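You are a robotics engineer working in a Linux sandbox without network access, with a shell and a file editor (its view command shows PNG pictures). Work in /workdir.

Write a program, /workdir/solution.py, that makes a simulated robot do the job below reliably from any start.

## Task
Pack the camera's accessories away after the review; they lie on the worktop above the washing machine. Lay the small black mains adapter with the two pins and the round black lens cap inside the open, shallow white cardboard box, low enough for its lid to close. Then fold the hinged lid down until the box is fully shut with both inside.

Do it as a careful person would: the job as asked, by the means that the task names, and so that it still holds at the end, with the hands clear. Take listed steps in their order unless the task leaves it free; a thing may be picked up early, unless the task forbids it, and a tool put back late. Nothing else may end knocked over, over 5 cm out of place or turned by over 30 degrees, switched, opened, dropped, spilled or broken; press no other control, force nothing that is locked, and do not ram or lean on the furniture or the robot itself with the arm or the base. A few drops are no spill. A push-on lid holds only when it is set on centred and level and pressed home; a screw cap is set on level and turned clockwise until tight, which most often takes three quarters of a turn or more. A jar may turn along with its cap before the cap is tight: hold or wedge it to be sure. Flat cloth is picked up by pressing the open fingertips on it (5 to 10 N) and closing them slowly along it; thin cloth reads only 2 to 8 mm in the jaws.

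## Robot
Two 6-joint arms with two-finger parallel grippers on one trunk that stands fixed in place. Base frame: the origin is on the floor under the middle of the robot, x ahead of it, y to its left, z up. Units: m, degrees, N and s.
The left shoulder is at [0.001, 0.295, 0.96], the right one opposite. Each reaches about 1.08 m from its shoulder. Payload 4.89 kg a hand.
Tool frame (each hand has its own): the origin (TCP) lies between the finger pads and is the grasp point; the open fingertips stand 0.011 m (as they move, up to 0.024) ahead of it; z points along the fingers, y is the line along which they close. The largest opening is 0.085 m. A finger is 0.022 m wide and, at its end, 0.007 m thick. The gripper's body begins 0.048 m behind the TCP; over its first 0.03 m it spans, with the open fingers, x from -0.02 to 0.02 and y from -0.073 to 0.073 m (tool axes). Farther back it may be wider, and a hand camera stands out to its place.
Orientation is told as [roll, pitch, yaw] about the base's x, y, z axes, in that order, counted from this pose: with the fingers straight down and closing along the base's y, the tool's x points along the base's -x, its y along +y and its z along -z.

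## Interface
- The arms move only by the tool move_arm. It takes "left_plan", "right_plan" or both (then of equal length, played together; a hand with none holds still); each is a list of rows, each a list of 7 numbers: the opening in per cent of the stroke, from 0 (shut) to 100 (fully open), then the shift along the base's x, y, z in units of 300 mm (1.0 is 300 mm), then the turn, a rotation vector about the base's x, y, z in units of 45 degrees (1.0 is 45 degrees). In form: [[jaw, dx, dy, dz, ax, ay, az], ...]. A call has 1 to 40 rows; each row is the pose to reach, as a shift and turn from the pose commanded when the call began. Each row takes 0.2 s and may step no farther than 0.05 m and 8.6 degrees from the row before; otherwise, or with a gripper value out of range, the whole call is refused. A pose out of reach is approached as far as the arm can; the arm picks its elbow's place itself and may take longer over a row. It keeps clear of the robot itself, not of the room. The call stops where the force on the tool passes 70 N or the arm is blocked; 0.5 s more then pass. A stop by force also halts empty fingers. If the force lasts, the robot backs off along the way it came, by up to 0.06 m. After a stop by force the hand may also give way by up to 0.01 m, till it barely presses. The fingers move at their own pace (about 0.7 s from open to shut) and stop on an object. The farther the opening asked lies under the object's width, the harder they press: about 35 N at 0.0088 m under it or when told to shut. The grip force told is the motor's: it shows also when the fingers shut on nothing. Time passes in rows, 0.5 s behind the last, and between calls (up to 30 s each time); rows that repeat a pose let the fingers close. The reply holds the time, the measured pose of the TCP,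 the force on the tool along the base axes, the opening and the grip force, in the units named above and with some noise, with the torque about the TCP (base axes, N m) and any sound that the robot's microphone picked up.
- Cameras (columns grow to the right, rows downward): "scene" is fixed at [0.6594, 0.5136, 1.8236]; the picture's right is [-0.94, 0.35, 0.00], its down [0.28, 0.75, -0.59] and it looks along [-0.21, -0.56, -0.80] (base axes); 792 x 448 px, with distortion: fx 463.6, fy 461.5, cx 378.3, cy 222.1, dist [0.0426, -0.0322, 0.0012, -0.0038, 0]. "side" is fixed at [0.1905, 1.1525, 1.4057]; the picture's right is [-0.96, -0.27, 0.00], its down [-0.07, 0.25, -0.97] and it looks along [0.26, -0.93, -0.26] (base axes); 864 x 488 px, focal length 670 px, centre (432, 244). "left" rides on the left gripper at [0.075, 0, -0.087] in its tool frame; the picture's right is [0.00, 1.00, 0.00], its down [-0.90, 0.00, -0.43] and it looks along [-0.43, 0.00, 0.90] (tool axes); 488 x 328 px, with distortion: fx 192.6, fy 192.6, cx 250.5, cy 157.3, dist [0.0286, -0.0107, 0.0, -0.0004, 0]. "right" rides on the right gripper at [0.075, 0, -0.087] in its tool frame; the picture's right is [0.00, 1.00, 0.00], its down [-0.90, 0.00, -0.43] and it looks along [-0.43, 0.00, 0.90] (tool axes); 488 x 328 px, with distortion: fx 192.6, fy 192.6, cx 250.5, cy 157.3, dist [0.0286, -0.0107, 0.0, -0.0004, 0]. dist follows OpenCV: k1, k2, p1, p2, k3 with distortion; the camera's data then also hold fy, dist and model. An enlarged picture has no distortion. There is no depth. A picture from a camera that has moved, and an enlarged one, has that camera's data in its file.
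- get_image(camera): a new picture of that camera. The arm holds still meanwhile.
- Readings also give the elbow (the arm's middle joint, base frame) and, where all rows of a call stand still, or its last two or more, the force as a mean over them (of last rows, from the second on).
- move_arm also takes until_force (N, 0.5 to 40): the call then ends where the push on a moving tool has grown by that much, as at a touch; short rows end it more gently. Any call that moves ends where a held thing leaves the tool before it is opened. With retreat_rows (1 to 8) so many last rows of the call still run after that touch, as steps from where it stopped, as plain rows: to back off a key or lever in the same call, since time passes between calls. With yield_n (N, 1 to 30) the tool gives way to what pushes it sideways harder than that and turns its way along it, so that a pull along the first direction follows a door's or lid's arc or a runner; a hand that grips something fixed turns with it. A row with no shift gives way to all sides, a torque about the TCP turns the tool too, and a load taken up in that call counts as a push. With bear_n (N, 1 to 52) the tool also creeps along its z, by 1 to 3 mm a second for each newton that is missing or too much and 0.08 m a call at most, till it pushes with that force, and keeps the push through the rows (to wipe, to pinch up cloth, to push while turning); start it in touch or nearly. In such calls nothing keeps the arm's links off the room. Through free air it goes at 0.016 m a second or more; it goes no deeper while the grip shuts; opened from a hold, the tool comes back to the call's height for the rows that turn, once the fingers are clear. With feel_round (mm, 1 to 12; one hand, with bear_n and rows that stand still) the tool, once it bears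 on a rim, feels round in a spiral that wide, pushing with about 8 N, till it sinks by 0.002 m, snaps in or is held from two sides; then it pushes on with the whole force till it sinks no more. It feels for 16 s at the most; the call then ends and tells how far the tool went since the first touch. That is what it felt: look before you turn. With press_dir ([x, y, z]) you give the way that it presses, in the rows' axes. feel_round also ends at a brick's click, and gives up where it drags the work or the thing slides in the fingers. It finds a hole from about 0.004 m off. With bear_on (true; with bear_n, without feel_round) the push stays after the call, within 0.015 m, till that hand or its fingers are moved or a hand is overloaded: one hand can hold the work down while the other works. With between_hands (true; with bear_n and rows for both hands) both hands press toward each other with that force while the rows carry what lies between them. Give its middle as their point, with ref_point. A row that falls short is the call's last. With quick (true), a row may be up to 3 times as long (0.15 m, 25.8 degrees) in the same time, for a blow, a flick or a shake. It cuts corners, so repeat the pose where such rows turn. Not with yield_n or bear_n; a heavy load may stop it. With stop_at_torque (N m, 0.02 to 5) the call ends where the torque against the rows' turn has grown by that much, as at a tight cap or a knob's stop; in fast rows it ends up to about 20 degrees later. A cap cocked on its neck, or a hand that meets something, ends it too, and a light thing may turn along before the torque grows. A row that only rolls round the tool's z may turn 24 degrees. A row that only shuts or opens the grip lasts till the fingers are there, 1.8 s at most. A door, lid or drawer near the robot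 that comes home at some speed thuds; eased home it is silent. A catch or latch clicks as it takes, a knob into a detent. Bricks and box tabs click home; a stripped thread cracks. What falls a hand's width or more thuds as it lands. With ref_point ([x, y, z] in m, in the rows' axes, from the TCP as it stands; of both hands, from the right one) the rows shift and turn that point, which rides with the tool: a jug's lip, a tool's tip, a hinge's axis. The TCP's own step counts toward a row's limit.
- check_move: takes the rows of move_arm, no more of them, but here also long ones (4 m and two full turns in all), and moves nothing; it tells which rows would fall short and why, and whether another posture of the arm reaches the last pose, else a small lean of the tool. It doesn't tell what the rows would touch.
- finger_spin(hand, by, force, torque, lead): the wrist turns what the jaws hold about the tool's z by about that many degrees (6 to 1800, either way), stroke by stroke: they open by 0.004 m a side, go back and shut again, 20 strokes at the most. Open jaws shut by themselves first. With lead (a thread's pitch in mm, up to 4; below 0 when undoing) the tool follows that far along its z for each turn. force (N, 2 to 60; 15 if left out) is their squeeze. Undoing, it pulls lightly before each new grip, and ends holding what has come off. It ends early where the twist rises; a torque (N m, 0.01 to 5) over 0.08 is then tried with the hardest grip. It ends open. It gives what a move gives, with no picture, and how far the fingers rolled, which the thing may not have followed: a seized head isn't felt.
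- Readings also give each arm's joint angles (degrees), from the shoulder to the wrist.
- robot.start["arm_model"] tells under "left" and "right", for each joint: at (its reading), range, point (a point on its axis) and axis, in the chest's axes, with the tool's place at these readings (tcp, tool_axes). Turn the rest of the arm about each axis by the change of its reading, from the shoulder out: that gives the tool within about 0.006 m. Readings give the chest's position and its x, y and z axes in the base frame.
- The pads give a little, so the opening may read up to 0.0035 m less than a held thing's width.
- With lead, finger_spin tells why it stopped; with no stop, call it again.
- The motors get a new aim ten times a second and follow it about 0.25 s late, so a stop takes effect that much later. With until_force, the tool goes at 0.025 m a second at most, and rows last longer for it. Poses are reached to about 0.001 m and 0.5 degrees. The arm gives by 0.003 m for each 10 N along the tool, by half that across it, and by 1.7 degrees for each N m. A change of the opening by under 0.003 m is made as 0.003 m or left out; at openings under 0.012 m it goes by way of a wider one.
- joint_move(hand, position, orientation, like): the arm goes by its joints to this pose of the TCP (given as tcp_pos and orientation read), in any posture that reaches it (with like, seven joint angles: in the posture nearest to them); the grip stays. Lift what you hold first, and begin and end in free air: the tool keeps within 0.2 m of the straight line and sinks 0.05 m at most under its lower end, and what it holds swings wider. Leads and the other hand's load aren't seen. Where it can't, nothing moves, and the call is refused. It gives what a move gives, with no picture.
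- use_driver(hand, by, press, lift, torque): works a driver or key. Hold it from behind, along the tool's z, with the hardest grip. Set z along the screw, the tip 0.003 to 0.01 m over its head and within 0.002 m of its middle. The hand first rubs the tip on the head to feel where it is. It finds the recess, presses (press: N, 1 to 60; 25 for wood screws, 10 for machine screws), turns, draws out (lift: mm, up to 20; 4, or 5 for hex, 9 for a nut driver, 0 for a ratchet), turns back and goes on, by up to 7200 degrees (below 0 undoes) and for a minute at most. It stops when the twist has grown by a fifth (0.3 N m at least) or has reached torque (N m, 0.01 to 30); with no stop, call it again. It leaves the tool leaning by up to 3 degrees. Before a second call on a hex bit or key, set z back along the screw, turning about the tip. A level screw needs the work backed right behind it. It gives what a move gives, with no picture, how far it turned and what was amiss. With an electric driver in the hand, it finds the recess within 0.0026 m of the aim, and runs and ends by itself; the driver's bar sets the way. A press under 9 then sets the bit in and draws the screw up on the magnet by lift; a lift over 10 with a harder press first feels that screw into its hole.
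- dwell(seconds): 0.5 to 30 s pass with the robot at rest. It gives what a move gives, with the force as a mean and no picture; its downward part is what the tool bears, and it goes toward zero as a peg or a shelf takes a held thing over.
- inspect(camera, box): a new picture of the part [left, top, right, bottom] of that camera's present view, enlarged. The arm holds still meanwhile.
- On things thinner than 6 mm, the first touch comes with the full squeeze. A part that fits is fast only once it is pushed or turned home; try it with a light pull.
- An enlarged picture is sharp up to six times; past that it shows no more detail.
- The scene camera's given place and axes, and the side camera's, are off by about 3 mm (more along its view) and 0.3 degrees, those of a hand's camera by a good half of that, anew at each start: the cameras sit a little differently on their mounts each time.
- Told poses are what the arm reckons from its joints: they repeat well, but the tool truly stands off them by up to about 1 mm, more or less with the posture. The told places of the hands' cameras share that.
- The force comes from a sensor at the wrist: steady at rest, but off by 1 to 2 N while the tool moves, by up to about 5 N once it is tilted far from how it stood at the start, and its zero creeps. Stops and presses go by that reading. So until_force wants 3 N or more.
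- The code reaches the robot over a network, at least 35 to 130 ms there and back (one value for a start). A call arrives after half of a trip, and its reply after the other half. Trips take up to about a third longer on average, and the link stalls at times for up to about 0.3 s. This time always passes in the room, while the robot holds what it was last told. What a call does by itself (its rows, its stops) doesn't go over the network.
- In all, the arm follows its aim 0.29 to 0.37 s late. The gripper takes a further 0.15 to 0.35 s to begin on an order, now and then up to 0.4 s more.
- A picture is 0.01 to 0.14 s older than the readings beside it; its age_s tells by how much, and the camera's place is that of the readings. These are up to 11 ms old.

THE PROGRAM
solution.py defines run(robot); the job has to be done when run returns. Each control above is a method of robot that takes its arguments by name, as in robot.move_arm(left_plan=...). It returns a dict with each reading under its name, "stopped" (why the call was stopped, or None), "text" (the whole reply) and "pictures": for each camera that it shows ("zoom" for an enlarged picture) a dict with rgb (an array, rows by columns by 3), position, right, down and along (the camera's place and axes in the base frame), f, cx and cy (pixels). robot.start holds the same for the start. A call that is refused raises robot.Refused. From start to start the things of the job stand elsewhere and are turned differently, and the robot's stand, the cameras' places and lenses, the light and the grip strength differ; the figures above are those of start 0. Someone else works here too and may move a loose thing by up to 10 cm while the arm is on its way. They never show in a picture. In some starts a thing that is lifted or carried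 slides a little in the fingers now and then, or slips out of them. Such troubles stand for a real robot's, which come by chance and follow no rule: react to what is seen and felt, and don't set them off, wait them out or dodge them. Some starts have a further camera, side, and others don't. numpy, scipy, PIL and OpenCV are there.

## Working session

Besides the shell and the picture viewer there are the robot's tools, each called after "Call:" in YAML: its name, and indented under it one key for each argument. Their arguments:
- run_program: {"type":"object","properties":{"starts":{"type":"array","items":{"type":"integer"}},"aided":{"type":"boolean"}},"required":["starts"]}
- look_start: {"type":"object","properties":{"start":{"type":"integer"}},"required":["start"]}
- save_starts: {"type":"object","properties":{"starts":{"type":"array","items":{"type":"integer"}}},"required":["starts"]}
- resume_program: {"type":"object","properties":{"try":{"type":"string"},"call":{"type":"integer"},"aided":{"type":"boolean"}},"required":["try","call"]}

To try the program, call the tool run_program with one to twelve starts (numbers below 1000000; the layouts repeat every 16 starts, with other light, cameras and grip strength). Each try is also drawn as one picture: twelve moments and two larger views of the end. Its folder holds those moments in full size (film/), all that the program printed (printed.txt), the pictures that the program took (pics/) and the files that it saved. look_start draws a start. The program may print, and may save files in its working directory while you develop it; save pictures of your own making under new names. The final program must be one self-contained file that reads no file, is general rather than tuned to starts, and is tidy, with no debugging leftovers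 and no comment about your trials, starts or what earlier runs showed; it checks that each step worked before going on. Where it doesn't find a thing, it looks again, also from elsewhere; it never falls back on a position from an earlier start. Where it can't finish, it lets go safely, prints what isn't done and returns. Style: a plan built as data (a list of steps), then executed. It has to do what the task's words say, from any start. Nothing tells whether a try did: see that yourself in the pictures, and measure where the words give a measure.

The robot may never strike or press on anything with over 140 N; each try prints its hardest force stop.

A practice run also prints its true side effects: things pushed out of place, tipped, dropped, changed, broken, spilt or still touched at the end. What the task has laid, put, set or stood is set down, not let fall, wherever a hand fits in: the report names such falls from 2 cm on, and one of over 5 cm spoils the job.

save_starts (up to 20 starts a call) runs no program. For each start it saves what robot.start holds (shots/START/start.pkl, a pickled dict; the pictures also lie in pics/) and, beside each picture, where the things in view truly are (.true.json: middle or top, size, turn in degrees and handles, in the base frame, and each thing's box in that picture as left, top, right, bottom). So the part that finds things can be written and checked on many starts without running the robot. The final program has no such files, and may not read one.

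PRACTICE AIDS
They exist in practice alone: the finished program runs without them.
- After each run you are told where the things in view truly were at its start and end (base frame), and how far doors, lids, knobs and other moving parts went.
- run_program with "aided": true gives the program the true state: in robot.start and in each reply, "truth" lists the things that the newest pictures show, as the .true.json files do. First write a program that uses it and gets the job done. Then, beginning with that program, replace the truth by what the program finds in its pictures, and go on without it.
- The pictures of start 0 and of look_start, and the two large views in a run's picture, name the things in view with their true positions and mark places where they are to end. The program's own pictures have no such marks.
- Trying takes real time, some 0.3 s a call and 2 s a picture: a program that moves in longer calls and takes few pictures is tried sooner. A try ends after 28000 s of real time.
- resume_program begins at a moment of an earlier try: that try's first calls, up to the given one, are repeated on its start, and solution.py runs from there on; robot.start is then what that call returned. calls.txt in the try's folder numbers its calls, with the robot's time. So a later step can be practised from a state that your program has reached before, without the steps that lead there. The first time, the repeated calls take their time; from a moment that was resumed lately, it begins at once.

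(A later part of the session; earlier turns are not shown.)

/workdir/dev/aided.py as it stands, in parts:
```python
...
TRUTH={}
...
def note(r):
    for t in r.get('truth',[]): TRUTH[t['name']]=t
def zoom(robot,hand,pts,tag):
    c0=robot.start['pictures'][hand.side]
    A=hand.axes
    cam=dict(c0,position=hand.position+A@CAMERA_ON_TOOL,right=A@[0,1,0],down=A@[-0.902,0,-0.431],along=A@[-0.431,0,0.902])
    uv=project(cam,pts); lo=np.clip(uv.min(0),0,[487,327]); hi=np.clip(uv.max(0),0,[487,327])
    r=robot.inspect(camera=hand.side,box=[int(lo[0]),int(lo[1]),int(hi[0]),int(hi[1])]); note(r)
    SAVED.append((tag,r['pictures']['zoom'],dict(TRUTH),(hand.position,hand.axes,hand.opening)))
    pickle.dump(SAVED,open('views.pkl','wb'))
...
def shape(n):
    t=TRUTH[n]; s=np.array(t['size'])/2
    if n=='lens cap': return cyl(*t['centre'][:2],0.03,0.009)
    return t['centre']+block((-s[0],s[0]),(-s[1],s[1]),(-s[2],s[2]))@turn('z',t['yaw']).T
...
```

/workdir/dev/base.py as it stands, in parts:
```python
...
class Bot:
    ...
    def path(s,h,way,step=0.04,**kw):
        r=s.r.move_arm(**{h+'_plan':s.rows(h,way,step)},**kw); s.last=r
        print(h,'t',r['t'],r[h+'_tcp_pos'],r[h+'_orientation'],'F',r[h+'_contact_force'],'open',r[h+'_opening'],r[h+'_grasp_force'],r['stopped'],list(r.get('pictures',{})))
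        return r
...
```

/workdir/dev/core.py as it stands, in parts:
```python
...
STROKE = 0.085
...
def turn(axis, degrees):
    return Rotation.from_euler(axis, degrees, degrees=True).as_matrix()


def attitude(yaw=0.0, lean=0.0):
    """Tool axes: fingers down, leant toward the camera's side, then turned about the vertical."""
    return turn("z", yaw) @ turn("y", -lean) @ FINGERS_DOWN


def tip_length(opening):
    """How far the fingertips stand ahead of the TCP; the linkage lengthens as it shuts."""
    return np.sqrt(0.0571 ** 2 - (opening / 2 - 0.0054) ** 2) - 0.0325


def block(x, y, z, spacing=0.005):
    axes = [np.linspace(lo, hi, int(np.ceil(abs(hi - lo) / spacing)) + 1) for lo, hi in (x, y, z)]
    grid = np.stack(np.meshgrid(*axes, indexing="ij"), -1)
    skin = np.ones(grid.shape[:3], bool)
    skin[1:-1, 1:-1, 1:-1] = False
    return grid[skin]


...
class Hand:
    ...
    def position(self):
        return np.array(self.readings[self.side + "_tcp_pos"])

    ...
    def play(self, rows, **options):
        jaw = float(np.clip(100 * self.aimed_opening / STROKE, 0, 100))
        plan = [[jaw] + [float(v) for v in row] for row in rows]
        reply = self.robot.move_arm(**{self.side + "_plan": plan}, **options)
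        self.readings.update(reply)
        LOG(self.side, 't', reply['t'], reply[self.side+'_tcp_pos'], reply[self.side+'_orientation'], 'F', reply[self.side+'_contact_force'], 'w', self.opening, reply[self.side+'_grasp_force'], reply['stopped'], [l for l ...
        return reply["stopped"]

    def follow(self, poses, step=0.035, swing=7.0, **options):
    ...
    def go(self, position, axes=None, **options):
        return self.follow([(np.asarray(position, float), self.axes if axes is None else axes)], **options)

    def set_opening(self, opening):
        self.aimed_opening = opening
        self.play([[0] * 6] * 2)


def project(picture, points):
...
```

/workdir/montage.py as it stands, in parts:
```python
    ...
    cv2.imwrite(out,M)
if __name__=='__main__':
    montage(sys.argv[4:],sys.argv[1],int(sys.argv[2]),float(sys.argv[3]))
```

Call:
run_program:
  starts: [0,5]
  aided: true

```text
start 0: the program ran to its end; ended at 159 s after 86 calls; force stops 0; side effects: camera/cap was dropped, not set down; lens cap was let fall 15 cm into its place; picture: runs/006_start0/film.png
truly, at the start (base frame, m): mains adapter middle [0.518, 0.28, 0.912], turned 84.0 degrees; camera box inside top [0.6, -0.21, 0.903], turned -90.0 degrees; lens cap middle [0.72, 0.16, 0.905], turned -90.0 degrees; camera box lid middle [0.7, -0.21, 1.026], turned to 98.0 degrees (shut 0.0, open 150.0); right heat dial middle [0.801, -0.262, 1.192], turned to 0.0 degrees (shut 0.0, open 300.0); latte mug middle [0.571, -0.007, 0.964], turned 166.0 degrees; fryer timer dial middle [0.806, -0.154, 1.192], turned to 0.0 degrees (shut 0.0, open 300.0)
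truly, at the end (base frame, m): mains adapter middle [0.586, -0.242, 0.916], turned -5.0 degrees; camera box inside top [0.6, -0.21, 0.903], turned -90.0 degrees; lens cap middle [0.589, -0.173, 0.909], turned 47.0 degrees; camera box lid middle [0.6, -0.21, 0.939], turned to -0.0 degrees (shut 0.0, open 150.0); right heat dial middle [0.801, -0.262, 1.192], turned to 0.0 degrees (shut 0.0, open 300.0); fryer timer dial middle [0.806, -0.154, 1.192], turned to 0.0 degrees (shut 0.0, open 300.0); left heat dial middle [0.812, -0.046, 1.192], turned to 0.0 degrees (shut 0.0, open 300.0); camera box middle [0.6, -0.21, 0.918], turned -90.0 degrees; guide leaflet middle [0.6, -0.16, 0.904], its own corners [[0.549, -0.127, 0.904], [0.552, -0.197, 0.904], [0.652, -0.193, 0.904], [0.648, -0.123, 0.904]], 100% lying open; right fryer drawer middle [0.818, -0.271, 0.996], slid to 0.0 (shut 0.0, open 0.2); latte mug middle [0.571, -0.007, 0.964], turned 166.0 degrees; left fryer drawer middle [0.828, -0.091, 0.992], slid to 0.0 (shut 0.0, open 0.2); crumpled wrapper middle [0.942, -0.278, 1.251], its own corners [[0.882, -0.199, 1.237], [0.868, -0.34, 1.239], [0.997, -0.364, 1.236], [1.013, -0.216, 1.234]], 77% lying open; air fryer middle [0.923, -0.16, 1.069], turned -93.0 degrees; crumpled baking paper middle [0.951, -0.119, 1.248], its own corners [[0.886, -0.072, 1.24], [0.906, -0.188, 1.243], [1.017, -0.164, 1.235], [1.0, -0.056, 1.24]], 83% lying open; tumbler middle [0.62, 0.225, 0.946], turned -90.0 degrees
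truly, parts that move: camera box lid turns from 0 (shut) to 150 (open) degrees: 98 at the start, -0 to 98 on the way, -0 at the end; right heat dial turns from 0 (shut) to 300 (open) degrees: 0 at the start, 0 to 0 on the way, 0 at the end; fryer timer dial turns from 0 (shut) to 300 (open) degrees: 0 at the start, 0 to 0 on the way, 0 at the end; left heat dial turns from 0 (shut) to 300 (open) degrees: 0 at the start, 0 to 0 on the way, 0 at the end; right fryer drawer slides from 0 (shut) to 200 (open) mm: 0 at the start, 0 to 0 on the way, 0 at the end; left fryer drawer slides from 0 (shut) to 200 (open) mm: 0 at the start, 0 to 0 on the way, 0 at the end; tap spout turns from 0 (shut) to 60 (open) degrees: 0 at the start, 0 to 0 on the way, 0 at the end; cold tap turns from 0 (shut) to 85 (open) degrees: 0 at the start, 0 to 0 on the way, 0 at the end
mains adapter clear 0.019 yaw 84 lean -20
  held 0.036
  over [ 0.002  0.001 -0.017] 0 0.036
lens cap clear 0.028 yaw 10 lean 0
  held 0.0584
  LOST stopped in row 16 (left hand): the held thing left the tool; the commanded pose is now the measured one [ 0.5964 -0.1599  1.0751] 0.0045
  now {'name': 'lens cap', 'centre': [0.61, -0.167, 0.909], 'size': [0.059, 0.059, 0.009], 'yaw': 97.0, 'tilt': 180, 'foot_top_z': [0.904, 0.913]}
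lens cap clear 0.011 yaw 50 lean 0
  held 0.0584
  over [-0.001  0.001 -0.017] 180 0.0584

start 5: the program ran to its end; ended at 140 s after 81 calls; force stops 0; side effects: camera/cap was dropped, not set down; lens cap was let fall 15 cm into its place; picture: runs/006_start5/film.png
truly, at the start (base frame, m): mains adapter middle [0.579, 0.138, 0.912], turned 172.0 degrees; camera box inside top [0.6, -0.21, 0.903], turned -90.0 degrees; lens cap middle [0.72, 0.16, 0.905], turned -90.0 degrees; camera box lid middle [0.7, -0.211, 1.026], turned to 98.0 degrees (shut 0.0, open 150.0); latte mug middle [0.571, -0.007, 0.964], turned 166.0 degrees; tea mug middle [0.641, 0.048, 0.954], turned 167.0 degrees; tumbler middle [0.62, 0.225, 0.946], turned -90.0 degrees; left heat dial middle [0.812, -0.046, 1.192], turned to 0.0 degrees (shut 0.0, open 300.0); right heat dial middle [0.8, -0.262, 1.192], turned to 0.0 degrees (shut 0.0, open 300.0); fryer timer dial middle [0.806, -0.154, 1.192], turned to 0.0 degrees (shut 0.0, open 300.0); camera box middle [0.6, -0.21, 0.918], turned -90.0 degrees; guide leaflet middle [0.6, -0.155, 0.904], its own corners [[0.548, -0.123, 0.904], [0.552, -0.193, 0.904], [0.652, -0.187, 0.904], [0.648, -0.118, 0.904]], 100% lying open; soap drawer middle [0.543, 0.154, 0.791], slid to 0.0 (shut 0.0, open 0.19)
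truly, at the end (base frame, m): mains adapter middle [0.579, 0.138, 0.912], turned 172.0 degrees; camera box inside top [0.601, -0.21, 0.903], turned -90.0 degrees; lens cap middle [0.651, -0.067, 0.904], turned 88.0 degrees; camera box lid middle [0.601, -0.21, 0.939], turned to -0.0 degrees (shut 0.0, open 150.0); right heat dial middle [0.8, -0.262, 1.192], turned to 0.0 degrees (shut 0.0, open 300.0); fryer timer dial middle [0.806, -0.154, 1.192], turned to 0.0 degrees (shut 0.0, open 300.0); left heat dial middle [0.812, -0.046, 1.192], turned to 0.0 degrees (shut 0.0, open 300.0); camera box middle [0.601, -0.21, 0.918], turned -90.0 degrees; guide leaflet middle [0.6, -0.151, 0.904], its own corners [[0.549, -0.119, 0.904], [0.552, -0.189, 0.904], [0.652, -0.184, 0.904], [0.648, -0.114, 0.904]], 100% lying open; right fryer drawer middle [0.818, -0.271, 0.996], slid to 0.0 (shut 0.0, open 0.2); latte mug middle [0.571, -0.007, 0.964], turned 166.0 degrees; left fryer drawer middle [0.828, -0.091, 0.992], slid to 0.0 (shut 0.0, open 0.2); crumpled wrapper middle [0.942, -0.278, 1.251], its own corners [[0.882, -0.2, 1.237], [0.868, -0.34, 1.239], [0.997, -0.364, 1.236], [1.013, -0.217, 1.234]], 77% lying open; air fryer middle [0.923, -0.16, 1.069], turned -93.0 degrees; crumpled baking paper middle [0.951, -0.12, 1.248], its own corners [[0.886, -0.072, 1.24], [0.906, -0.188, 1.243], [1.016, -0.164, 1.235], [1.0, -0.056, 1.24]], 83% lying open; tumbler middle [0.62, 0.225, 0.946], turned -90.0 degrees
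truly, parts that move: camera box lid turns from 0 (shut) to 150 (open) degrees: 98 at the start, -0 to 98 on the way, -0 at the end; left heat dial turns from 0 (shut) to 300 (open) degrees: 0 at the start, 0 to 0 on the way, 0 at the end; right heat dial turns from 0 (shut) to 300 (open) degrees: 0 at the start, 0 to 0 on the way, 0 at the end; fryer timer dial turns from 0 (shut) to 300 (open) degrees: 0 at the start, 0 to 0 on the way, 0 at the end; soap drawer slides from 0 (shut) to 190 (open) mm: 0 at the start, 0 to 0 on the way, 0 at the end; right fryer drawer slides from 0 (shut) to 200 (open) mm: 0 at the start, 0 to 0 on the way, 0 at the end; left fryer drawer slides from 0 (shut) to 200 (open) mm: 0 at the start, 0 to 0 on the way, 0 at the end; tap spout turns from 0 (shut) to 60 (open) degrees: 0 at the start, 0 to 0 on the way, 0 at the end
mains adapter clear 0.001 yaw -8 lean 0
  moved late stopped in row 6 (left hand): the force on the tool changed by as much as was asked; the commanded pose now lies on the row's line, as far along as the tool got [0.579, 0.138, 0.912] [0.579, 0.138, 0.912]
mains adapter clear 0.001 yaw -8 lean 0
  moved late stopped in row 6 (left hand): the force on the tool changed by as much as was asked; the commanded pose now lies on the row's line, as far along as the tool got [0.579, 0.138, 0.912] [0.579, 0.138, 0.912]
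mains adapter clear 0.001 yaw -8 lean 0
  moved late stopped in row 6 (left hand): the force on the tool changed by as much as was asked; the commanded pose now lies on the row's line, as far along as the tool got [0.579, 0.138, 0.912] [0.579, 0.138, 0.912]
mains adapter clear 0.001 yaw -8 lean 0
  moved late stopped in row 6 (left hand): the force on the tool changed by as much as was asked; the commanded pose now lies on the row's line, as far along as the tool got [0.579, 0.138, 0.912] [0.579, 0.138, 0.912]
lens cap clear 0.028 yaw 10 lean 0
  held 0.0583
  LOST stopped in row 10 (left hand): the held thing left the tool; the commanded pose is now the measured one [ 0.6405 -0.0443  1.0751] 0.0023
  now {'name': 'lens cap', 'centre': [0.651, -0.067, 0.904], 'size': [0.059, 0.059, 0.009], 'yaw': 88.0, 'tilt': 180, 'foot_top_z': [0.9, 0.909]}
lens cap clear 0.001 yaw 0 lean 0
  moved late stopped in row 8 (left hand): the force on the tool changed by as much as was asked; the commanded pose now lies on the row's line, as far along as the tool got [0.651, -0.067, 0.904] [0.651, -0.067, 0.904]
lens cap clear 0.001 yaw 0 lean 0
  moved late stopped in row 8 (left hand): the force on the tool changed by as much as was asked; the commanded pose now lies on the row's line, as far along as the tool got [0.651, -0.067, 0.904] [0.651, -0.067, 0.904]
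lens cap clear 0.001 yaw 0 lean 0
  moved late stopped in row 8 (left hand): the force on the tool changed by as much as was asked; the commanded pose now lies on the row's line, as far along as the tool got [0.651, -0.067, 0.904] [0.651, -0.067, 0.904]
```

```bash
cd /workdir; ls runs/006_start0; sed -n 22,52p runs/006_start0/log.txt | cut -c1-190; tail -9 runs/006_start0/log.txt | cut -c1-190; cat > dev/showviews.py <<'E'
import sys,pickle,cv2,numpy as np
def sheet(ims,out,cols,scale=1):
    h=max(i.shape[0] for i in ims);w=max(i.shape[1] for i in ims)
    M=np.zeros(((len(ims)+cols-1)//cols*h,cols*w,3),np.uint8)
    for k,i in enumerate(ims):
        if i.ndim==2: i=np.dstack([i]*3)
        M[k//cols*h:k//cols*h+i.shape[0],k%cols*w:k%cols*w+i.shape[1]]=i
    if scale!=1: M=cv2.resize(M,None,fx=scale,fy=scale,interpolation=cv2.INTER_AREA)
    cv2.imwrite(out,M)
def lab(im,t,g=0.7):
    im=(255*(im[...,::-1]/255.)**g).astype(np.uint8).copy(); cv2.putText(im,t,(3,14),0,0.5,(0,255,255)); return im
if __name__=='__main__':
    ims=[]
    for run in sys.argv[4:]:
        for tag,p,T,_ in pickle.load(open(f'runs/{run}/views.pkl','rb')):
            if any(k in tag for k in sys.argv[1].split(',')): ims.append(lab(p['rgb'],run+' '+tag))
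    sheet(ims,'m1.png',int(sys.argv[2]),float(sys.argv[3]))
E
python3 dev/showviews.py cap 4 0.9 006_start0
```

```text
calls.txt
film
film.png
log.txt
pics
printed.txt
solution.py
views.pkl
left t 55.5 [0.584, -0.2185, 0.9906] [-0.5, 19.6, 4.7] F [-0.1, 0.3, -0.6] w 0.036 34.6 None []
left t 56.9 [0.5839, -0.225, 0.9744] [-0.5, 19.6, 3.7] F [-0.4, 0.1, -0.7] w 0.036 34.7 None []
left t 58.0 [0.5839, -0.228, 0.9652] [-0.5, 19.6, 3.3] F [-0.1, 0.0, -0.2] w 0.036 35.5 None []
left t 59.1 [0.5843, -0.2328, 0.9538] [-0.7, 19.4, 2.2] F [-0.2, 0.5, -0.4] w 0.036 34.2 None []
set 0.024499999999999966 None
left t 60.6 [0.5842, -0.2328, 0.9537] [-0.7, 19.4, 2.2] F [0.0, 0.4, 0.0] w 0.0496 0.1 None []
left t 61.5 [0.5832, -0.2322, 0.962] [-0.9, 19.3, 2.2] F [-0.4, 0.0, -0.4] w 0.0499 0.1 None []
left t 63.2 [0.5823, -0.2307, 0.9723] [-1.2, 19.0, 2.2] F [-0.2, 0.6, -1.0] w 0.0787 0.0 None []
left t 66.9 [0.7198, 0.1595, 1.0748] [0.0, 0.4, 9.6] F [0.1, -0.2, 0.2] w 0.0787 0.1 None []
left t 73.3 [0.7202, 0.1601, 0.932] [0.2, -0.3, 10.1] F [-0.1, -0.3, 0.1] w 0.0787 0.1 None []
left t 77.7 [0.7201, 0.1602, 0.9139] [-0.2, 0.0, 10.1] F [-0.3, -0.4, 1.2] w 0.0787 0.1 stopped in row 19 (left hand): the force on the tool changed by as much as was asked; the commanded po
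touch -0.00836485294096756
left t 78.6 [0.7202, 0.1604, 0.9214] [-0.3, -0.1, 10.1] F [0.4, -0.3, -0.7] w 0.0787 0.0 None []
left t 80.9 [0.7202, 0.1603, 0.9216] [-0.2, -0.1, 10.1] F [-0.3, -0.4, -0.5] w 0.0584 34.7 None []
left t 83.2 [0.7193, 0.1604, 1.075] [0.0, 0.2, 10.1] F [0.0, -0.3, -0.5] w 0.0584 34.5 None []
left t 87.1 [0.5964, -0.1599, 1.0751] [0.4, -0.1, 0.3] F [-0.3, -0.7, -0.1] w 0.0045 0.0 stopped in row 16 (left hand): the held thing left the tool; the commanded pose is now the measured o
left t 89.2 [0.5965, -0.1598, 1.0751] [0.4, -0.1, 0.4] F [-0.3, -0.5, 0.1] w 0.0851 0.0 None []
left t 91.4 [0.5968, -0.1596, 1.1194] [0.4, -0.1, 0.4] F [-0.3, -0.9, -0.4] w 0.0792 0.0 None []
left t 93.7 [0.6098, -0.1669, 1.0756] [0.2, 0.1, 49.9] F [-0.5, -0.4, 0.4] w 0.0792 0.0 None []
left t 100.2 [0.6103, -0.1669, 0.9322] [-0.3, 0.0, 49.8] F [-0.1, 0.0, 0.3] w 0.0792 0.1 None []
left t 103.9 [0.61, -0.1667, 0.919] [-0.1, -0.1, 50.3] F [0.0, -0.5, 1.8] w 0.0792 0.4 stopped in row 15 (left hand): the force on the tool changed by as much as was asked; the commanded pos
touch -0.0032648529409675664
left t 104.8 [0.6099, -0.1665, 0.926] [-0.1, -0.1, 49.8] F [0.2, -0.6, -0.2] w 0.0792 0.0 None []
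left t 107.1 [0.61, -0.1664, 0.9263] [-0.1, -0.1, 49.8] F [0.2, -0.3, 0.0] w 0.0584 35.2 None []
left t 109.4 [0.6096, -0.1669, 1.0747] [0.3, 0.1, 50.3] F [0.1, -0.7, -0.7] w 0.0584 34.5 None []
left t 111.7 [0.5902, -0.1756, 1.0755] [0.0, -0.3, -0.3] F [0.2, -0.2, -0.7] w 0.0584 34.9 None []
left t 117.7 [0.5901, -0.1751, 0.9456] [-0.2, 0.3, 0.2] F [-0.2, -0.7, 0.6] w 0.0584 34.7 None []
left t 122.4 [0.5899, -0.1744, 0.9259] [0.2, -0.1, -0.1] F [0.2, 0.1, 0.7] w 0.0584 34.3 stopped in row 20 (left hand): the force on the tool changed by as much as was asked; the commanded p
set -0.00040000000000006697 stopped in row 20 (left hand): the force on the tool changed by as much as was asked; the commanded pose now lies on the row's line, as far along as the tool got
left t 123.9 [0.5899, -0.1745, 0.9259] [0.2, -0.1, -0.1] F [0.2, -0.1, 0.2] w 0.0733 0.0 None []
left t 126.2 [0.5896, -0.1753, 1.0753] [0.1, -0.2, -0.1] F [-0.2, 0.4, 0.1] w 0.0733 0.0 None []
right t 137.9 [0.6945, -0.2097, 1.1628] [-14.7, 0.0, 89.8] F [0.4, 0.3, 0.1] w 0.0451 0.0 None []
right t 140.6 [0.7083, -0.2102, 1.1136] [-15.4, -0.3, 89.8] F [0.5, -0.2, -0.3] w 0.0451 0.1 None []
right t 145.3 [0.5233, -0.2101, 1.0113] [-48.9, 0.3, 90.4] F [3.1, -0.8, -0.5] w 0.0304 0.1 None []
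right t 146.6 [0.5106, -0.2106, 0.9766] [-55.1, -0.2, 89.8] F [2.9, -1.6, -0.9] w 0.0304 0.3 None []
right t 151.3 [0.498, -0.2093, 0.9679] [-54.9, 0.3, 89.8] F [3.3, -1.5, -1.5] w 0.0304 0.0 None ['heard: thud']
right t 152.6 [0.4942, -0.2105, 0.9695] [-55.1, -0.2, 90.3] F [2.9, -1.4, -0.8] w 0.0304 0.0 None []
right t 153.7 [0.4742, -0.2098, 0.9997] [-55.1, -0.2, 90.3] F [3.8, -1.8, -0.9] w 0.0301 0.1 None []
right t 154.9 [0.4738, -0.2102, 1.0993] [-55.0, -0.1, 90.3] F [3.0, -1.0, -1.2] w 0.0301 0.0 None []
right t 158.6 [0.5895, -0.21, 1.2272] [0.0, -10.0, -0.2] F [-0.4, -0.3, 0.2] w 0.0304 0.1 None []
```

View /workdir/m1.png

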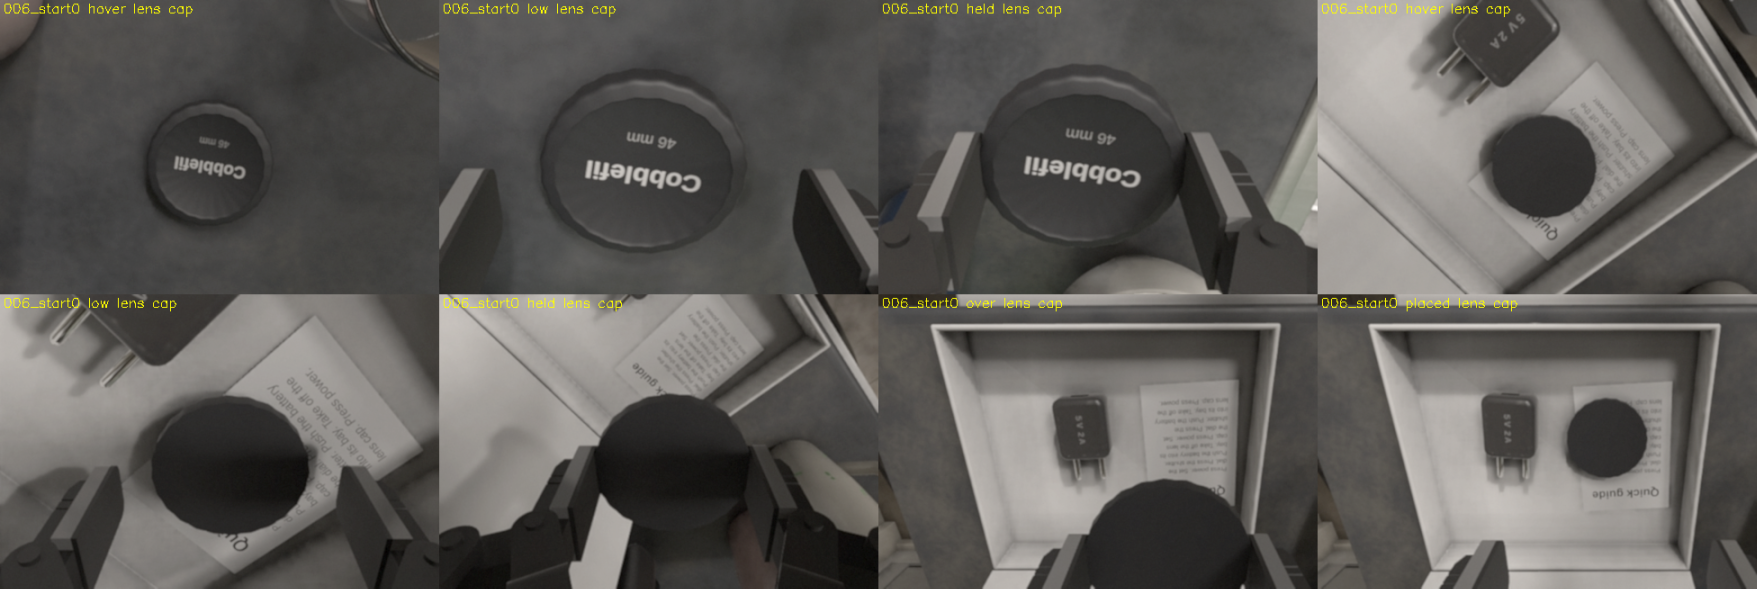

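```bash
cd /workdir; sed -i '/^def run(robot):/,$d' dev/aided.py; cp solution.py dev/aided_full_v1.py; cat dev/core.py dev/aided.py > solution.py; cat >> solution.py <<'E'
def run(robot):
    note(robot.start)
    rd=dict(robot.start); left=Hand(robot,'left',rd); right=Hand(robot,'right',rd)
    A=attitude(10)
    right.aimed_opening=STROKE
    right.go([0.4,-0.35,1.3])
    left.aimed_opening=0.07
    c=np.array(TRUTH['lens cap']['centre'])
    left.go([c[0],c[1],1.15],A)
    for lift in (0.0,-0.001,0.0015):
        note(robot.get_image(camera='left')); c=np.array(TRUTH['lens cap']['centre'])
        left.aimed_opening=0.07
        left.go([c[0],c[1],0.926],A)
        left.go([c[0],c[1],0.905],A,until_force=4,step=0.0012)
        zt=left.position[2]
        left.go([c[0],c[1],zt+tip_length(0.0584)-tip_length(0.07)+lift],A)
        left.set_opening(0)
        print('lift',lift,'touch',zt,'z',left.position[2],'F',rd['left_contact_force'],left.opening,rd['left_grasp_force'])
        z0=left.position[2]
        left.go([c[0],c[1],z0+0.015],A)
        for k in range(4):
            sc=robot.start['pictures']['side']; u,v=project(sc,left.position)
            if k in(0,3): r=robot.inspect(camera='side',box=[int(u-60),int(v-25),int(u+60),int(v+40)])
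            zoom(robot,left,left.position+block((-.04,.04),(-.05,.05),(-0.015,-0.015),1),'held %s %d'%(lift,k))
            print('   ',np.round(np.array(TRUTH['lens cap']['centre'])-left.position,4),TRUTH['lens cap']['tilt'],left.opening,rd['t'])
            if left.opening<0.04: break
            st=left.follow([(np.array([c[0]+d,c[1],z0+0.015]),A) for d in(0.05,0.05,0,0,0.05,0.05,0,0,0.05,0.05,0,0)],step=0.026)
            if st: print(st)
        left.go([c[0],c[1],z0-0.004],A,until_force=4,step=0.002)
        left.set_opening(0.07)
        left.go([c[0],c[1],0.96],A)
E
```

```text
(no output)
```

Call:
run_program:
  starts: [0]
  aided: true

```text
start 0: the program ran to its end; ended at 67 s after 47 calls; force stops 0; side effects: none; picture: runs/007_start0/film.png
truly, at the start (base frame, m): mains adapter middle [0.518, 0.28, 0.912], turned 84.0 degrees; camera box inside top [0.6, -0.21, 0.903], turned -90.0 degrees; lens cap middle [0.72, 0.16, 0.905], turned -90.0 degrees; camera box lid middle [0.7, -0.21, 1.026], turned to 98.0 degrees (shut 0.0, open 150.0); right heat dial middle [0.801, -0.262, 1.192], turned to 0.0 degrees (shut 0.0, open 300.0); latte mug middle [0.571, -0.007, 0.964], turned 166.0 degrees; fryer timer dial middle [0.806, -0.154, 1.192], turned to 0.0 degrees (shut 0.0, open 300.0)
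truly, at the end (base frame, m): mains adapter middle [0.518, 0.28, 0.912], turned 84.0 degrees; camera box inside top [0.6, -0.21, 0.903], turned -90.0 degrees; lens cap middle [0.795, 0.149, 0.905], turned -90.0 degrees; camera box lid middle [0.7, -0.21, 1.026], turned to 98.0 degrees (shut 0.0, open 150.0); tea mug middle [0.641, 0.048, 0.954], turned 167.0 degrees; tumbler middle [0.62, 0.225, 0.946], turned -90.0 degrees; drink bottle middle [0.9, 0.078, 1.018], turned -70.0 degrees; cereal bowl middle [0.94, 0.245, 0.934], turned -90.0 degrees; bottle cap middle [0.9, 0.078, 1.122], turned -70.0 degrees; latte mug middle [0.571, -0.007, 0.964], turned 166.0 degrees; left fryer drawer middle [0.828, -0.091, 0.992], slid to 0.0 (shut 0.0, open 0.2); soap drawer middle [0.542, 0.154, 0.791], slid to 0.0 (shut 0.0, open 0.19); left heat dial middle [0.812, -0.046, 1.192], turned to 0.0 degrees (shut 0.0, open 300.0); guide leaflet middle [0.6, -0.155, 0.904], its own corners [[0.548, -0.123, 0.904], [0.552, -0.193, 0.904], [0.652, -0.187, 0.904], [0.648, -0.117, 0.904]], 100% lying open; fryer timer dial middle [0.806, -0.154, 1.192], turned to 0.0 degrees (shut 0.0, open 300.0); hot button middle [0.477, -0.022, 0.754], slid to -0.0 (shut 0.0, open 0.002)
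truly, parts that move: camera box lid turns from 0 (shut) to 150 (open) degrees: 98 at the start, 98 to 98 on the way, 98 at the end; right heat dial turns from 0 (shut) to 300 (open) degrees: 0 at the start, 0 to 0 on the way, 0 at the end; fryer timer dial turns from 0 (shut) to 300 (open) degrees: 0 at the start, 0 to 0 on the way, 0 at the end; left heat dial turns from 0 (shut) to 300 (open) degrees: 0 at the start, 0 to 0 on the way, 0 at the end; left fryer drawer slides from 0 (shut) to 200 (open) mm: 0 at the start, 0 to 0 on the way, 0 at the end; soap drawer slides from 0 (shut) to 190 (open) mm: 0 at the start, 0 to 0 on the way, 0 at the end; hot button slides from 0 (shut) to 2 (open) mm: -0 at the start, -0 to -0 on the way, -0 at the end; soak button slides from 0 (shut) to 2 (open) mm: -0 at the start, -0 to -0 on the way, -0 at the end
lift 0.0 touch 0.917 z 0.9204 F [-0.3, -0.3, 1.8] 0.0584 34.2
    [ 0.0003  0.0007 -0.0155] 1 0.0584 13.2
stopped in row 4 (left hand): the held thing left the tool; the commanded pose is now the measured one
    [ 0.0125 -0.0019 -0.0306] 0 0.004 15.0
lift -0.001 touch 0.9171 z 0.9202 F [0.3, -0.4, 2.3] 0.0584 34.4
    [-0.0007  0.0003 -0.0162] 0 0.0584 27.7
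    [-0.0005  0.0012 -0.0162] 0 0.0584 32.2
    [-0.0011  0.0007 -0.0153] 0 0.0584 36.5
    [-0.0003  0.0003 -0.0158] 0 0.0584 40.9
lift 0.0015 touch 0.917 z 0.9212 F [0.3, -0.1, -0.7] 0.0584 35.4
    [-0.0005  0.0008 -0.0171] 0 0.0584 58.4
stopped in row 10 (left hand): the held thing left the tool; the commanded pose is now the measured one
    [-0.0096  0.0001 -0.0313] 0 0.0 61.5
```

```bash
cd /workdir; python3 - <<'E'
import glob,cv2,sys,numpy as np
sys.path.insert(0,'dev')
from showviews import *
fs=sorted(glob.glob('runs/007_start0/pics/*zoom.png'))
ims=[cv2.imread(f) for f in fs]
big=[lab(i[...,::-1],f[-12:],0.55) for i,f in zip(ims,fs) if i.shape[1]>600]
small=[lab(i[...,::-1],f[-12:],0.6) for i,f in zip(ims,fs) if i.shape[1]<600]
sheet(big[:2],'m1.png',2,1); sheet(small,'m2.png',4,0.9)
E
```

```text
(no output)
```

View /workdir/m1.png

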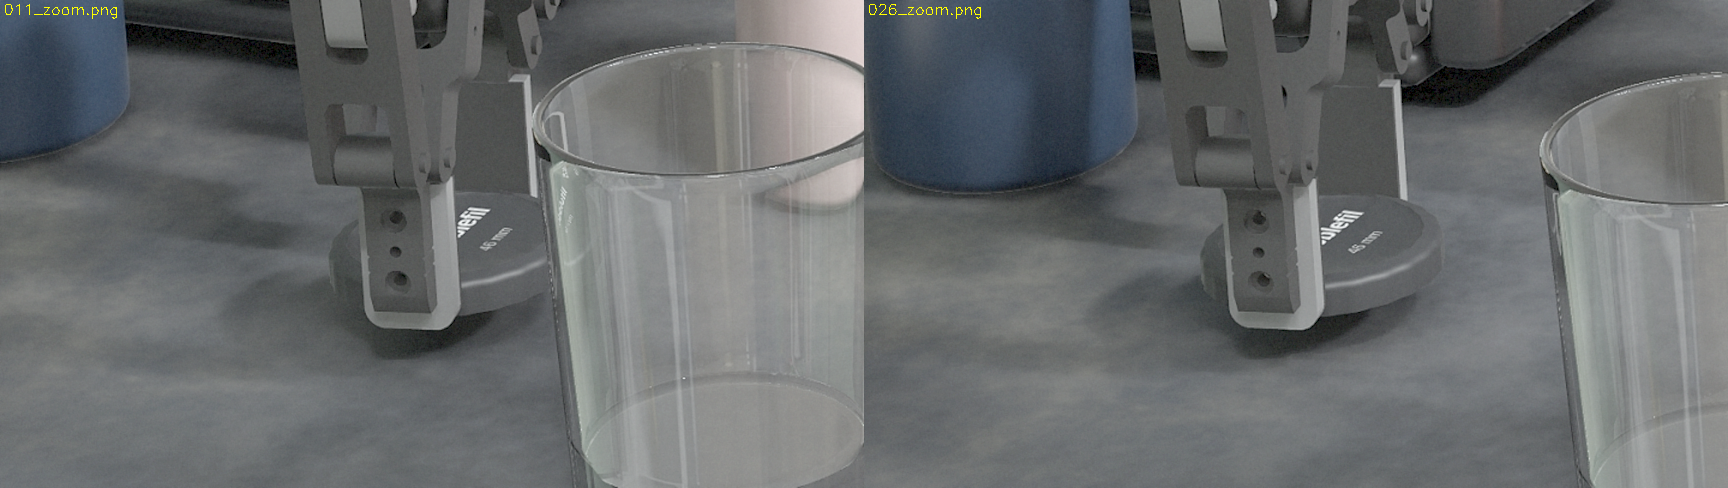

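View /workdir/m2.png

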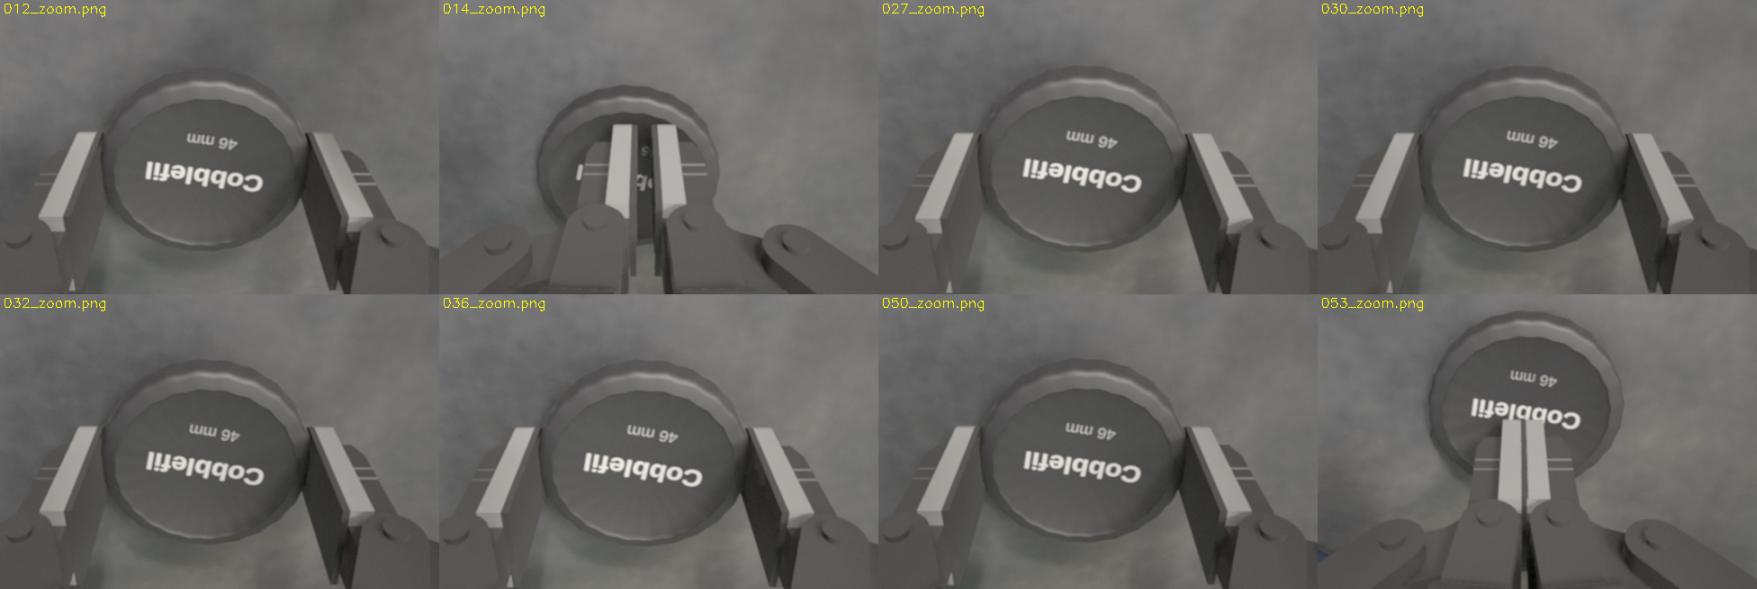

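```bash
cd /workdir; cat dev/core.py dev/aided.py > solution.py; cat >> solution.py <<'E'
def run(robot):
    note(robot.start)
    rd=dict(robot.start); left=Hand(robot,'left',rd); right=Hand(robot,'right',rd)
    A=attitude(10)
    right.aimed_opening=STROKE
    right.go([0.4,-0.35,1.3])
    left.aimed_opening=0.07
    c=np.array(TRUTH['lens cap']['centre']); home=c+[0.01,-0.005,0]
    left.go([c[0],c[1],1.15],A)
    for lift,jaw in ((-0.003,0),(0.0015,0),(0.004,0),(0.0015,0.056),(-0.003,0.056),(0.0,0),(0.0,0.056),(-0.003,0),(-0.006,0)):
        note(robot.get_image(camera='left')); c=np.array(TRUTH['lens cap']['centre'])
        left.aimed_opening=0.07
        left.go([c[0],c[1],0.926],A)
        left.go([c[0],c[1],0.905],A,until_force=4,step=0.0012)
        zt=left.position[2]
        left.go([c[0],c[1],zt+tip_length(0.0584)-tip_length(0.07)+lift],A)
        left.set_opening(jaw)
        s='lift %.4f jaw %.3f z %.4f Fz %.1f w %.4f g %.0f tilt %d:'%(lift,jaw,left.position[2],rd['left_contact_force'][2],left.opening,rd['left_grasp_force'],TRUTH['lens cap']['tilt'])
        z0=left.position[2]; t0=rd['t']
        st=left.go([home[0],home[1],z0+0.012],A)
        for k in range(4):
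            if st: break
            st=left.play([[0]*6]*10); s+=' %.4f'%left.opening
        s+=' | '
        if not st: zoom(robot,left,left.position+block((-.04,.04),(-.05,.05),(-0.015,-0.015),1),'held %s'%(lift))
        for k in range(3):
            if st: break
            st=left.follow([(np.array([home[0]+d,home[1],z0+0.012]),A) for d in(0.03,0.03,0,0,0.03,0.03,0,0,0.03,0.03,0,0)],step=0.031); s+=' %.4f'%left.opening
        print(s,'LOST after %.1f'%(rd['t']-t0) if st else 'kept')
        if not st: left.go([*left.position[:2],z0-0.004],A,until_force=4,step=0.002)
        left.set_opening(0.07)
        left.go([*left.position[:2],0.96],A)
E
```

```text
(no output)
```

Call:
run_program:
  starts: [0,3]
  aided: true

```text
start 0: the program ran to its end; ended at 277 s after 147 calls; force stops 0; side effects: none; picture: runs/008_start0/film.png
truly, at the start (base frame, m): mains adapter middle [0.518, 0.28, 0.912], turned 84.0 degrees; camera box inside top [0.6, -0.21, 0.903], turned -90.0 degrees; lens cap middle [0.72, 0.16, 0.905], turned -90.0 degrees; camera box lid middle [0.7, -0.21, 1.026], turned to 98.0 degrees (shut 0.0, open 150.0); right heat dial middle [0.801, -0.262, 1.192], turned to 0.0 degrees (shut 0.0, open 300.0); latte mug middle [0.571, -0.007, 0.964], turned 166.0 degrees; fryer timer dial middle [0.806, -0.154, 1.192], turned to 0.0 degrees (shut 0.0, open 300.0)
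truly, at the end (base frame, m): mains adapter middle [0.518, 0.28, 0.912], turned 84.0 degrees; camera box inside top [0.6, -0.21, 0.903], turned -90.0 degrees; lens cap middle [0.73, 0.156, 0.905], turned -89.0 degrees; camera box lid middle [0.7, -0.21, 1.026], turned to 98.0 degrees (shut 0.0, open 150.0); tumbler middle [0.62, 0.225, 0.946], turned -90.0 degrees; tea mug middle [0.641, 0.048, 0.954], turned 167.0 degrees; drink bottle middle [0.9, 0.078, 1.018], turned -70.0 degrees; latte mug middle [0.571, -0.007, 0.964], turned 166.0 degrees; cereal bowl middle [0.94, 0.245, 0.934], turned -90.0 degrees; soap drawer middle [0.542, 0.154, 0.791], slid to 0.0 (shut 0.0, open 0.19); bottle cap middle [0.9, 0.078, 1.122], turned -70.0 degrees; left fryer drawer middle [0.828, -0.091, 0.992], slid to 0.0 (shut 0.0, open 0.2); left heat dial middle [0.812, -0.046, 1.192], turned to 0.0 degrees (shut 0.0, open 300.0); guide leaflet middle [0.6, -0.155, 0.904], its own corners [[0.548, -0.123, 0.904], [0.552, -0.193, 0.904], [0.652, -0.187, 0.904], [0.648, -0.117, 0.904]], 100% lying open; hot button middle [0.477, -0.022, 0.754], slid to -0.0 (shut 0.0, open 0.002); soak button middle [0.477, -0.059, 0.754], slid to -0.0 (shut 0.0, open 0.002)
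truly, parts that move: camera box lid turns from 0 (shut) to 150 (open) degrees: 98 at the start, 98 to 98 on the way, 98 at the end; right heat dial turns from 0 (shut) to 300 (open) degrees: 0 at the start, 0 to 0 on the way, 0 at the end; fryer timer dial turns from 0 (shut) to 300 (open) degrees: 0 at the start, 0 to 0 on the way, 0 at the end; left heat dial turns from 0 (shut) to 300 (open) degrees: 0 at the start, 0 to 0 on the way, 0 at the end; left fryer drawer slides from 0 (shut) to 200 (open) mm: 0 at the start, 0 to 0 on the way, 0 at the end; soap drawer slides from 0 (shut) to 190 (open) mm: 0 at the start, 0 to 0 on the way, 0 at the end; hot button slides from 0 (shut) to 2 (open) mm: -0 at the start, -0 to -0 on the way, -0 at the end; soak button slides from 0 (shut) to 2 (open) mm: -0 at the start, -0 to -0 on the way, -0 at the end
lift -0.0030 jaw 0.000 z 0.9205 Fz 7.6 w 0.0584 g 34 tilt 0: 0.0584 0.0584 0.0584 0.0584 |  0.0000 LOST after 14.6
lift 0.0015 jaw 0.000 z 0.9211 Fz 0.0 w 0.0584 g 34 tilt 0: 0.0584 0.0584 0.0584 0.0584 |  0.0584 0.0584 0.0000 LOST after 20.1
lift 0.0040 jaw 0.000 z 0.9241 Fz -0.5 w 0.0579 g 35 tilt 0: 0.0579 0.0579 0.0579 0.0579 |  0.0579 0.0072 LOST after 17.3
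lift 0.0015 jaw 0.056 z 0.9213 Fz 0.0 w 0.0579 g 20 tilt 0: 0.0579 0.0579 0.0579 0.0579 |  0.0579 0.0579 0.0579 kept
lift -0.0030 jaw 0.056 z 0.9204 Fz 5.5 w 0.0579 g 20 tilt 0: 0.0579 0.0579 0.0579 0.0579 |  0.0579 0.0579 0.0579 kept
lift 0.0000 jaw 0.000 z 0.9206 Fz 2.4 w 0.0579 g 34 tilt 0: 0.0579 0.0579 0.0579 0.0579 |  0.0579 0.0461 LOST after 16.9
lift 0.0000 jaw 0.056 z 0.9206 Fz 0.3 w 0.0579 g 20 tilt 0: 0.0579 0.0579 0.0579 0.0579 |  0.0579 0.0579 0.0579 kept
lift -0.0030 jaw 0.000 z 0.9204 Fz 6.7 w 0.0584 g 34 tilt 0: 0.0579 0.0579 0.0579 0.0579 |  0.0579 0.0579 0.0579 kept
lift -0.0060 jaw 0.000 z 0.9203 Fz 12.6 w 0.0579 g 34 tilt 0: 0.0579 0.0579 0.0579 0.0579 |  0.0579 0.0579 0.0579 kept

start 3: the program ran to its end; ended at 290 s after 150 calls; force stops 0; side effects: none; picture: runs/008_start3/film.png
truly, at the start (base frame, m): mains adapter middle [0.633, 0.147, 0.912], turned 1.0 degrees; camera box inside top [0.7, -0.16, 0.903], turned -90.0 degrees; lens cap middle [0.82, 0.21, 0.905], turned -90.0 degrees; camera box lid middle [0.8, -0.161, 1.026], turned to 98.0 degrees (shut 0.0, open 150.0)
truly, at the end (base frame, m): mains adapter middle [0.633, 0.147, 0.912], turned 1.0 degrees; camera box inside top [0.7, -0.16, 0.903], turned -90.0 degrees; lens cap middle [0.83, 0.205, 0.905], turned -89.0 degrees; camera box lid middle [0.8, -0.161, 1.026], turned to 98.0 degrees (shut 0.0, open 150.0); tumbler middle [0.72, 0.275, 0.946], turned -90.0 degrees; tea mug middle [0.741, 0.098, 0.954], turned 167.0 degrees; drink bottle middle [1.0, 0.128, 1.018], turned -70.0 degrees; latte mug middle [0.671, 0.043, 0.964], turned 166.0 degrees; cereal bowl middle [1.04, 0.295, 0.934], turned -90.0 degrees; soap drawer middle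 [0.643, 0.204, 0.791], slid to 0.0 (shut 0.0, open 0.19); bottle cap middle [1.0, 0.128, 1.122], turned -70.0 degrees; left fryer drawer middle [0.928, -0.041, 0.992], slid to 0.0 (shut 0.0, open 0.2); left heat dial middle [0.912, 0.004, 1.192], turned to 0.0 degrees (shut 0.0, open 300.0); guide leaflet middle [0.7, -0.105, 0.904], its own corners [[0.648, -0.073, 0.904], [0.652, -0.143, 0.904], [0.752, -0.138, 0.904], [0.748, -0.068, 0.904]], 100% lying open; hot button middle [0.578, 0.028, 0.754], slid to -0.0 (shut 0.0, open 0.002); soak button middle [0.577, -0.009, 0.754], slid to -0.0 (shut 0.0, open 0.002)
truly, parts that move: camera box lid turns from 0 (shut) to 150 (open) degrees: 98 at the start, 98 to 98 on the way, 98 at the end; left heat dial turns from 0 (shut) to 300 (open) degrees: 0 at the start, 0 to 0 on the way, 0 at the end; left fryer drawer slides from 0 (shut) to 200 (open) mm: 0 at the start, 0 to 0 on the way, 0 at the end; fryer timer dial turns from 0 (shut) to 300 (open) degrees: 0 at the start, 0 to 0 on the way, 0 at the end; soap drawer slides from 0 (shut) to 190 (open) mm: 0 at the start, 0 to 0 on the way, 0 at the end; hot button slides from 0 (shut) to 2 (open) mm: -0 at the start, -0 to -0 on the way, -0 at the end; soak button slides from 0 (shut) to 2 (open) mm: -0 at the start, -0 to -0 on the way, -0 at the end
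lift -0.0030 jaw 0.000 z 0.9197 Fz 5.9 w 0.0584 g 34 tilt 0: 0.0584 0.0584 0.0584 0.0584 |  0.0584 0.0584 0.0584 kept
lift 0.0015 jaw 0.000 z 0.9215 Fz 3.3 w 0.0580 g 38 tilt 0: 0.0580 0.0580 0.0580 0.0580 |  0.0580 0.0580 0.0580 kept
lift 0.0040 jaw 0.000 z 0.9237 Fz 2.5 w 0.0580 g 38 tilt 0: 0.0580 0.0580 0.0580 0.0580 |  0.0580 0.0580 0.0580 kept
lift 0.0015 jaw 0.056 z 0.9213 Fz 0.0 w 0.0580 g 18 tilt 0: 0.0580 0.0580 0.0580 0.0580 |  0.0580 0.0580 0.0580 kept
lift -0.0030 jaw 0.056 z 0.9196 Fz 5.8 w 0.0584 g 17 tilt 0: 0.0580 0.0580 0.0580 0.0580 |  0.0580 0.0528 LOST after 16.7
lift 0.0000 jaw 0.000 z 0.9200 Fz 0.1 w 0.0584 g 37 tilt 0: 0.0584 0.0584 0.0584 0.0584 |  0.0000 LOST after 13.8
lift 0.0000 jaw 0.056 z 0.9196 Fz 2.0 w 0.0580 g 17 tilt 0: 0.0580 0.0580 0.0580 0.0580 |  0.0580 0.0580 0.0580 kept
lift -0.0030 jaw 0.000 z 0.9200 Fz 5.9 w 0.0584 g 38 tilt 0: 0.0584 0.0584 0.0584 0.0584 |  0.0584 0.0584 0.0584 kept
lift -0.0060 jaw 0.000 z 0.9200 Fz 11.1 w 0.0584 g 37 tilt 0: 0.0584 0.0584 0.0584 0.0584 |  0.0580 0.0580 0.0580 kept
```

```bash
cd /workdir; cat dev/core.py dev/aided.py > solution.py; cat >> solution.py <<'E'
def run(robot):
    note(robot.start)
    rd=dict(robot.start); left=Hand(robot,'left',rd); right=Hand(robot,'right',rd)
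    right.aimed_opening=STROKE
    right.go([0.4,-0.35,1.3])
    for name,w in(('mains adapter',0.036),('lens cap',0.0584)):
        t=TRUTH[name]; c=np.array(t['centre'])
        if w<0.05:
            c=c-turn('z',t['yaw'])[:,0]*0.009; A=attitude(t['yaw'],-20); home=np.array([0.76,0.16,0])+[0,0.1,0]
        else: A=attitude(10); home=c+[0.01,-0.005,0]
        left.aimed_opening=w+0.014
        left.go([*left.position[:2],1.15]); left.go([c[0],c[1],1.15],A)
        for trial in range(1 if w<0.05 else 4):
            if trial:
                note(robot.get_image(camera='left')); c=np.array(TRUTH[name]['centre'])
            p=np.array([c[0],c[1],0.905])-A[:,2]*0.02
            left.go(p+[0,0,0.005],A)
            left.go(p-[0,0,0.015],A,until_force=4,step=0.0012)
            left.go(left.position+[0,0,0.004],A)
            left.set_opening(0)
            z0=left.position[2]
            if w<0.05:
                left.go([*left.position[:2],1.07],A); A=attitude(0,-20); left.go([*home[:2],1.07],A)
            st=left.go([home[0],home[1],z0+0.012],A)
            step=0.031 if trial%2==0 else 0.008
            s='%s step %.3f:'%(name,step)
            for k in range(14 if w<0.05 else 8):
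                if st: break
                zoom(robot,left,left.position+block((-.04,.04),(-.05,.05),(-0.015,-0.015),1),'held %s %d %d'%(name,trial,k))
                s+=' %s/%d'%(np.round(1000*(np.array(TRUTH[name]['centre'])-left.position)).astype(int),TRUTH[name]['tilt'])
                st=left.follow([(np.array([home[0]+d,home[1],z0+0.012]),A) for d in(0.03,0.03,0,0,0.03,0.03,0,0)],step=step)
            print(s,'LOST' if st else 'kept')
            if not st: left.go([*left.position[:2],z0-0.004],A,until_force=4,step=0.002)
            left.set_opening(w+0.014)
            left.go([*left.position[:2],0.96],A)
E
```

```text
(no output)
```

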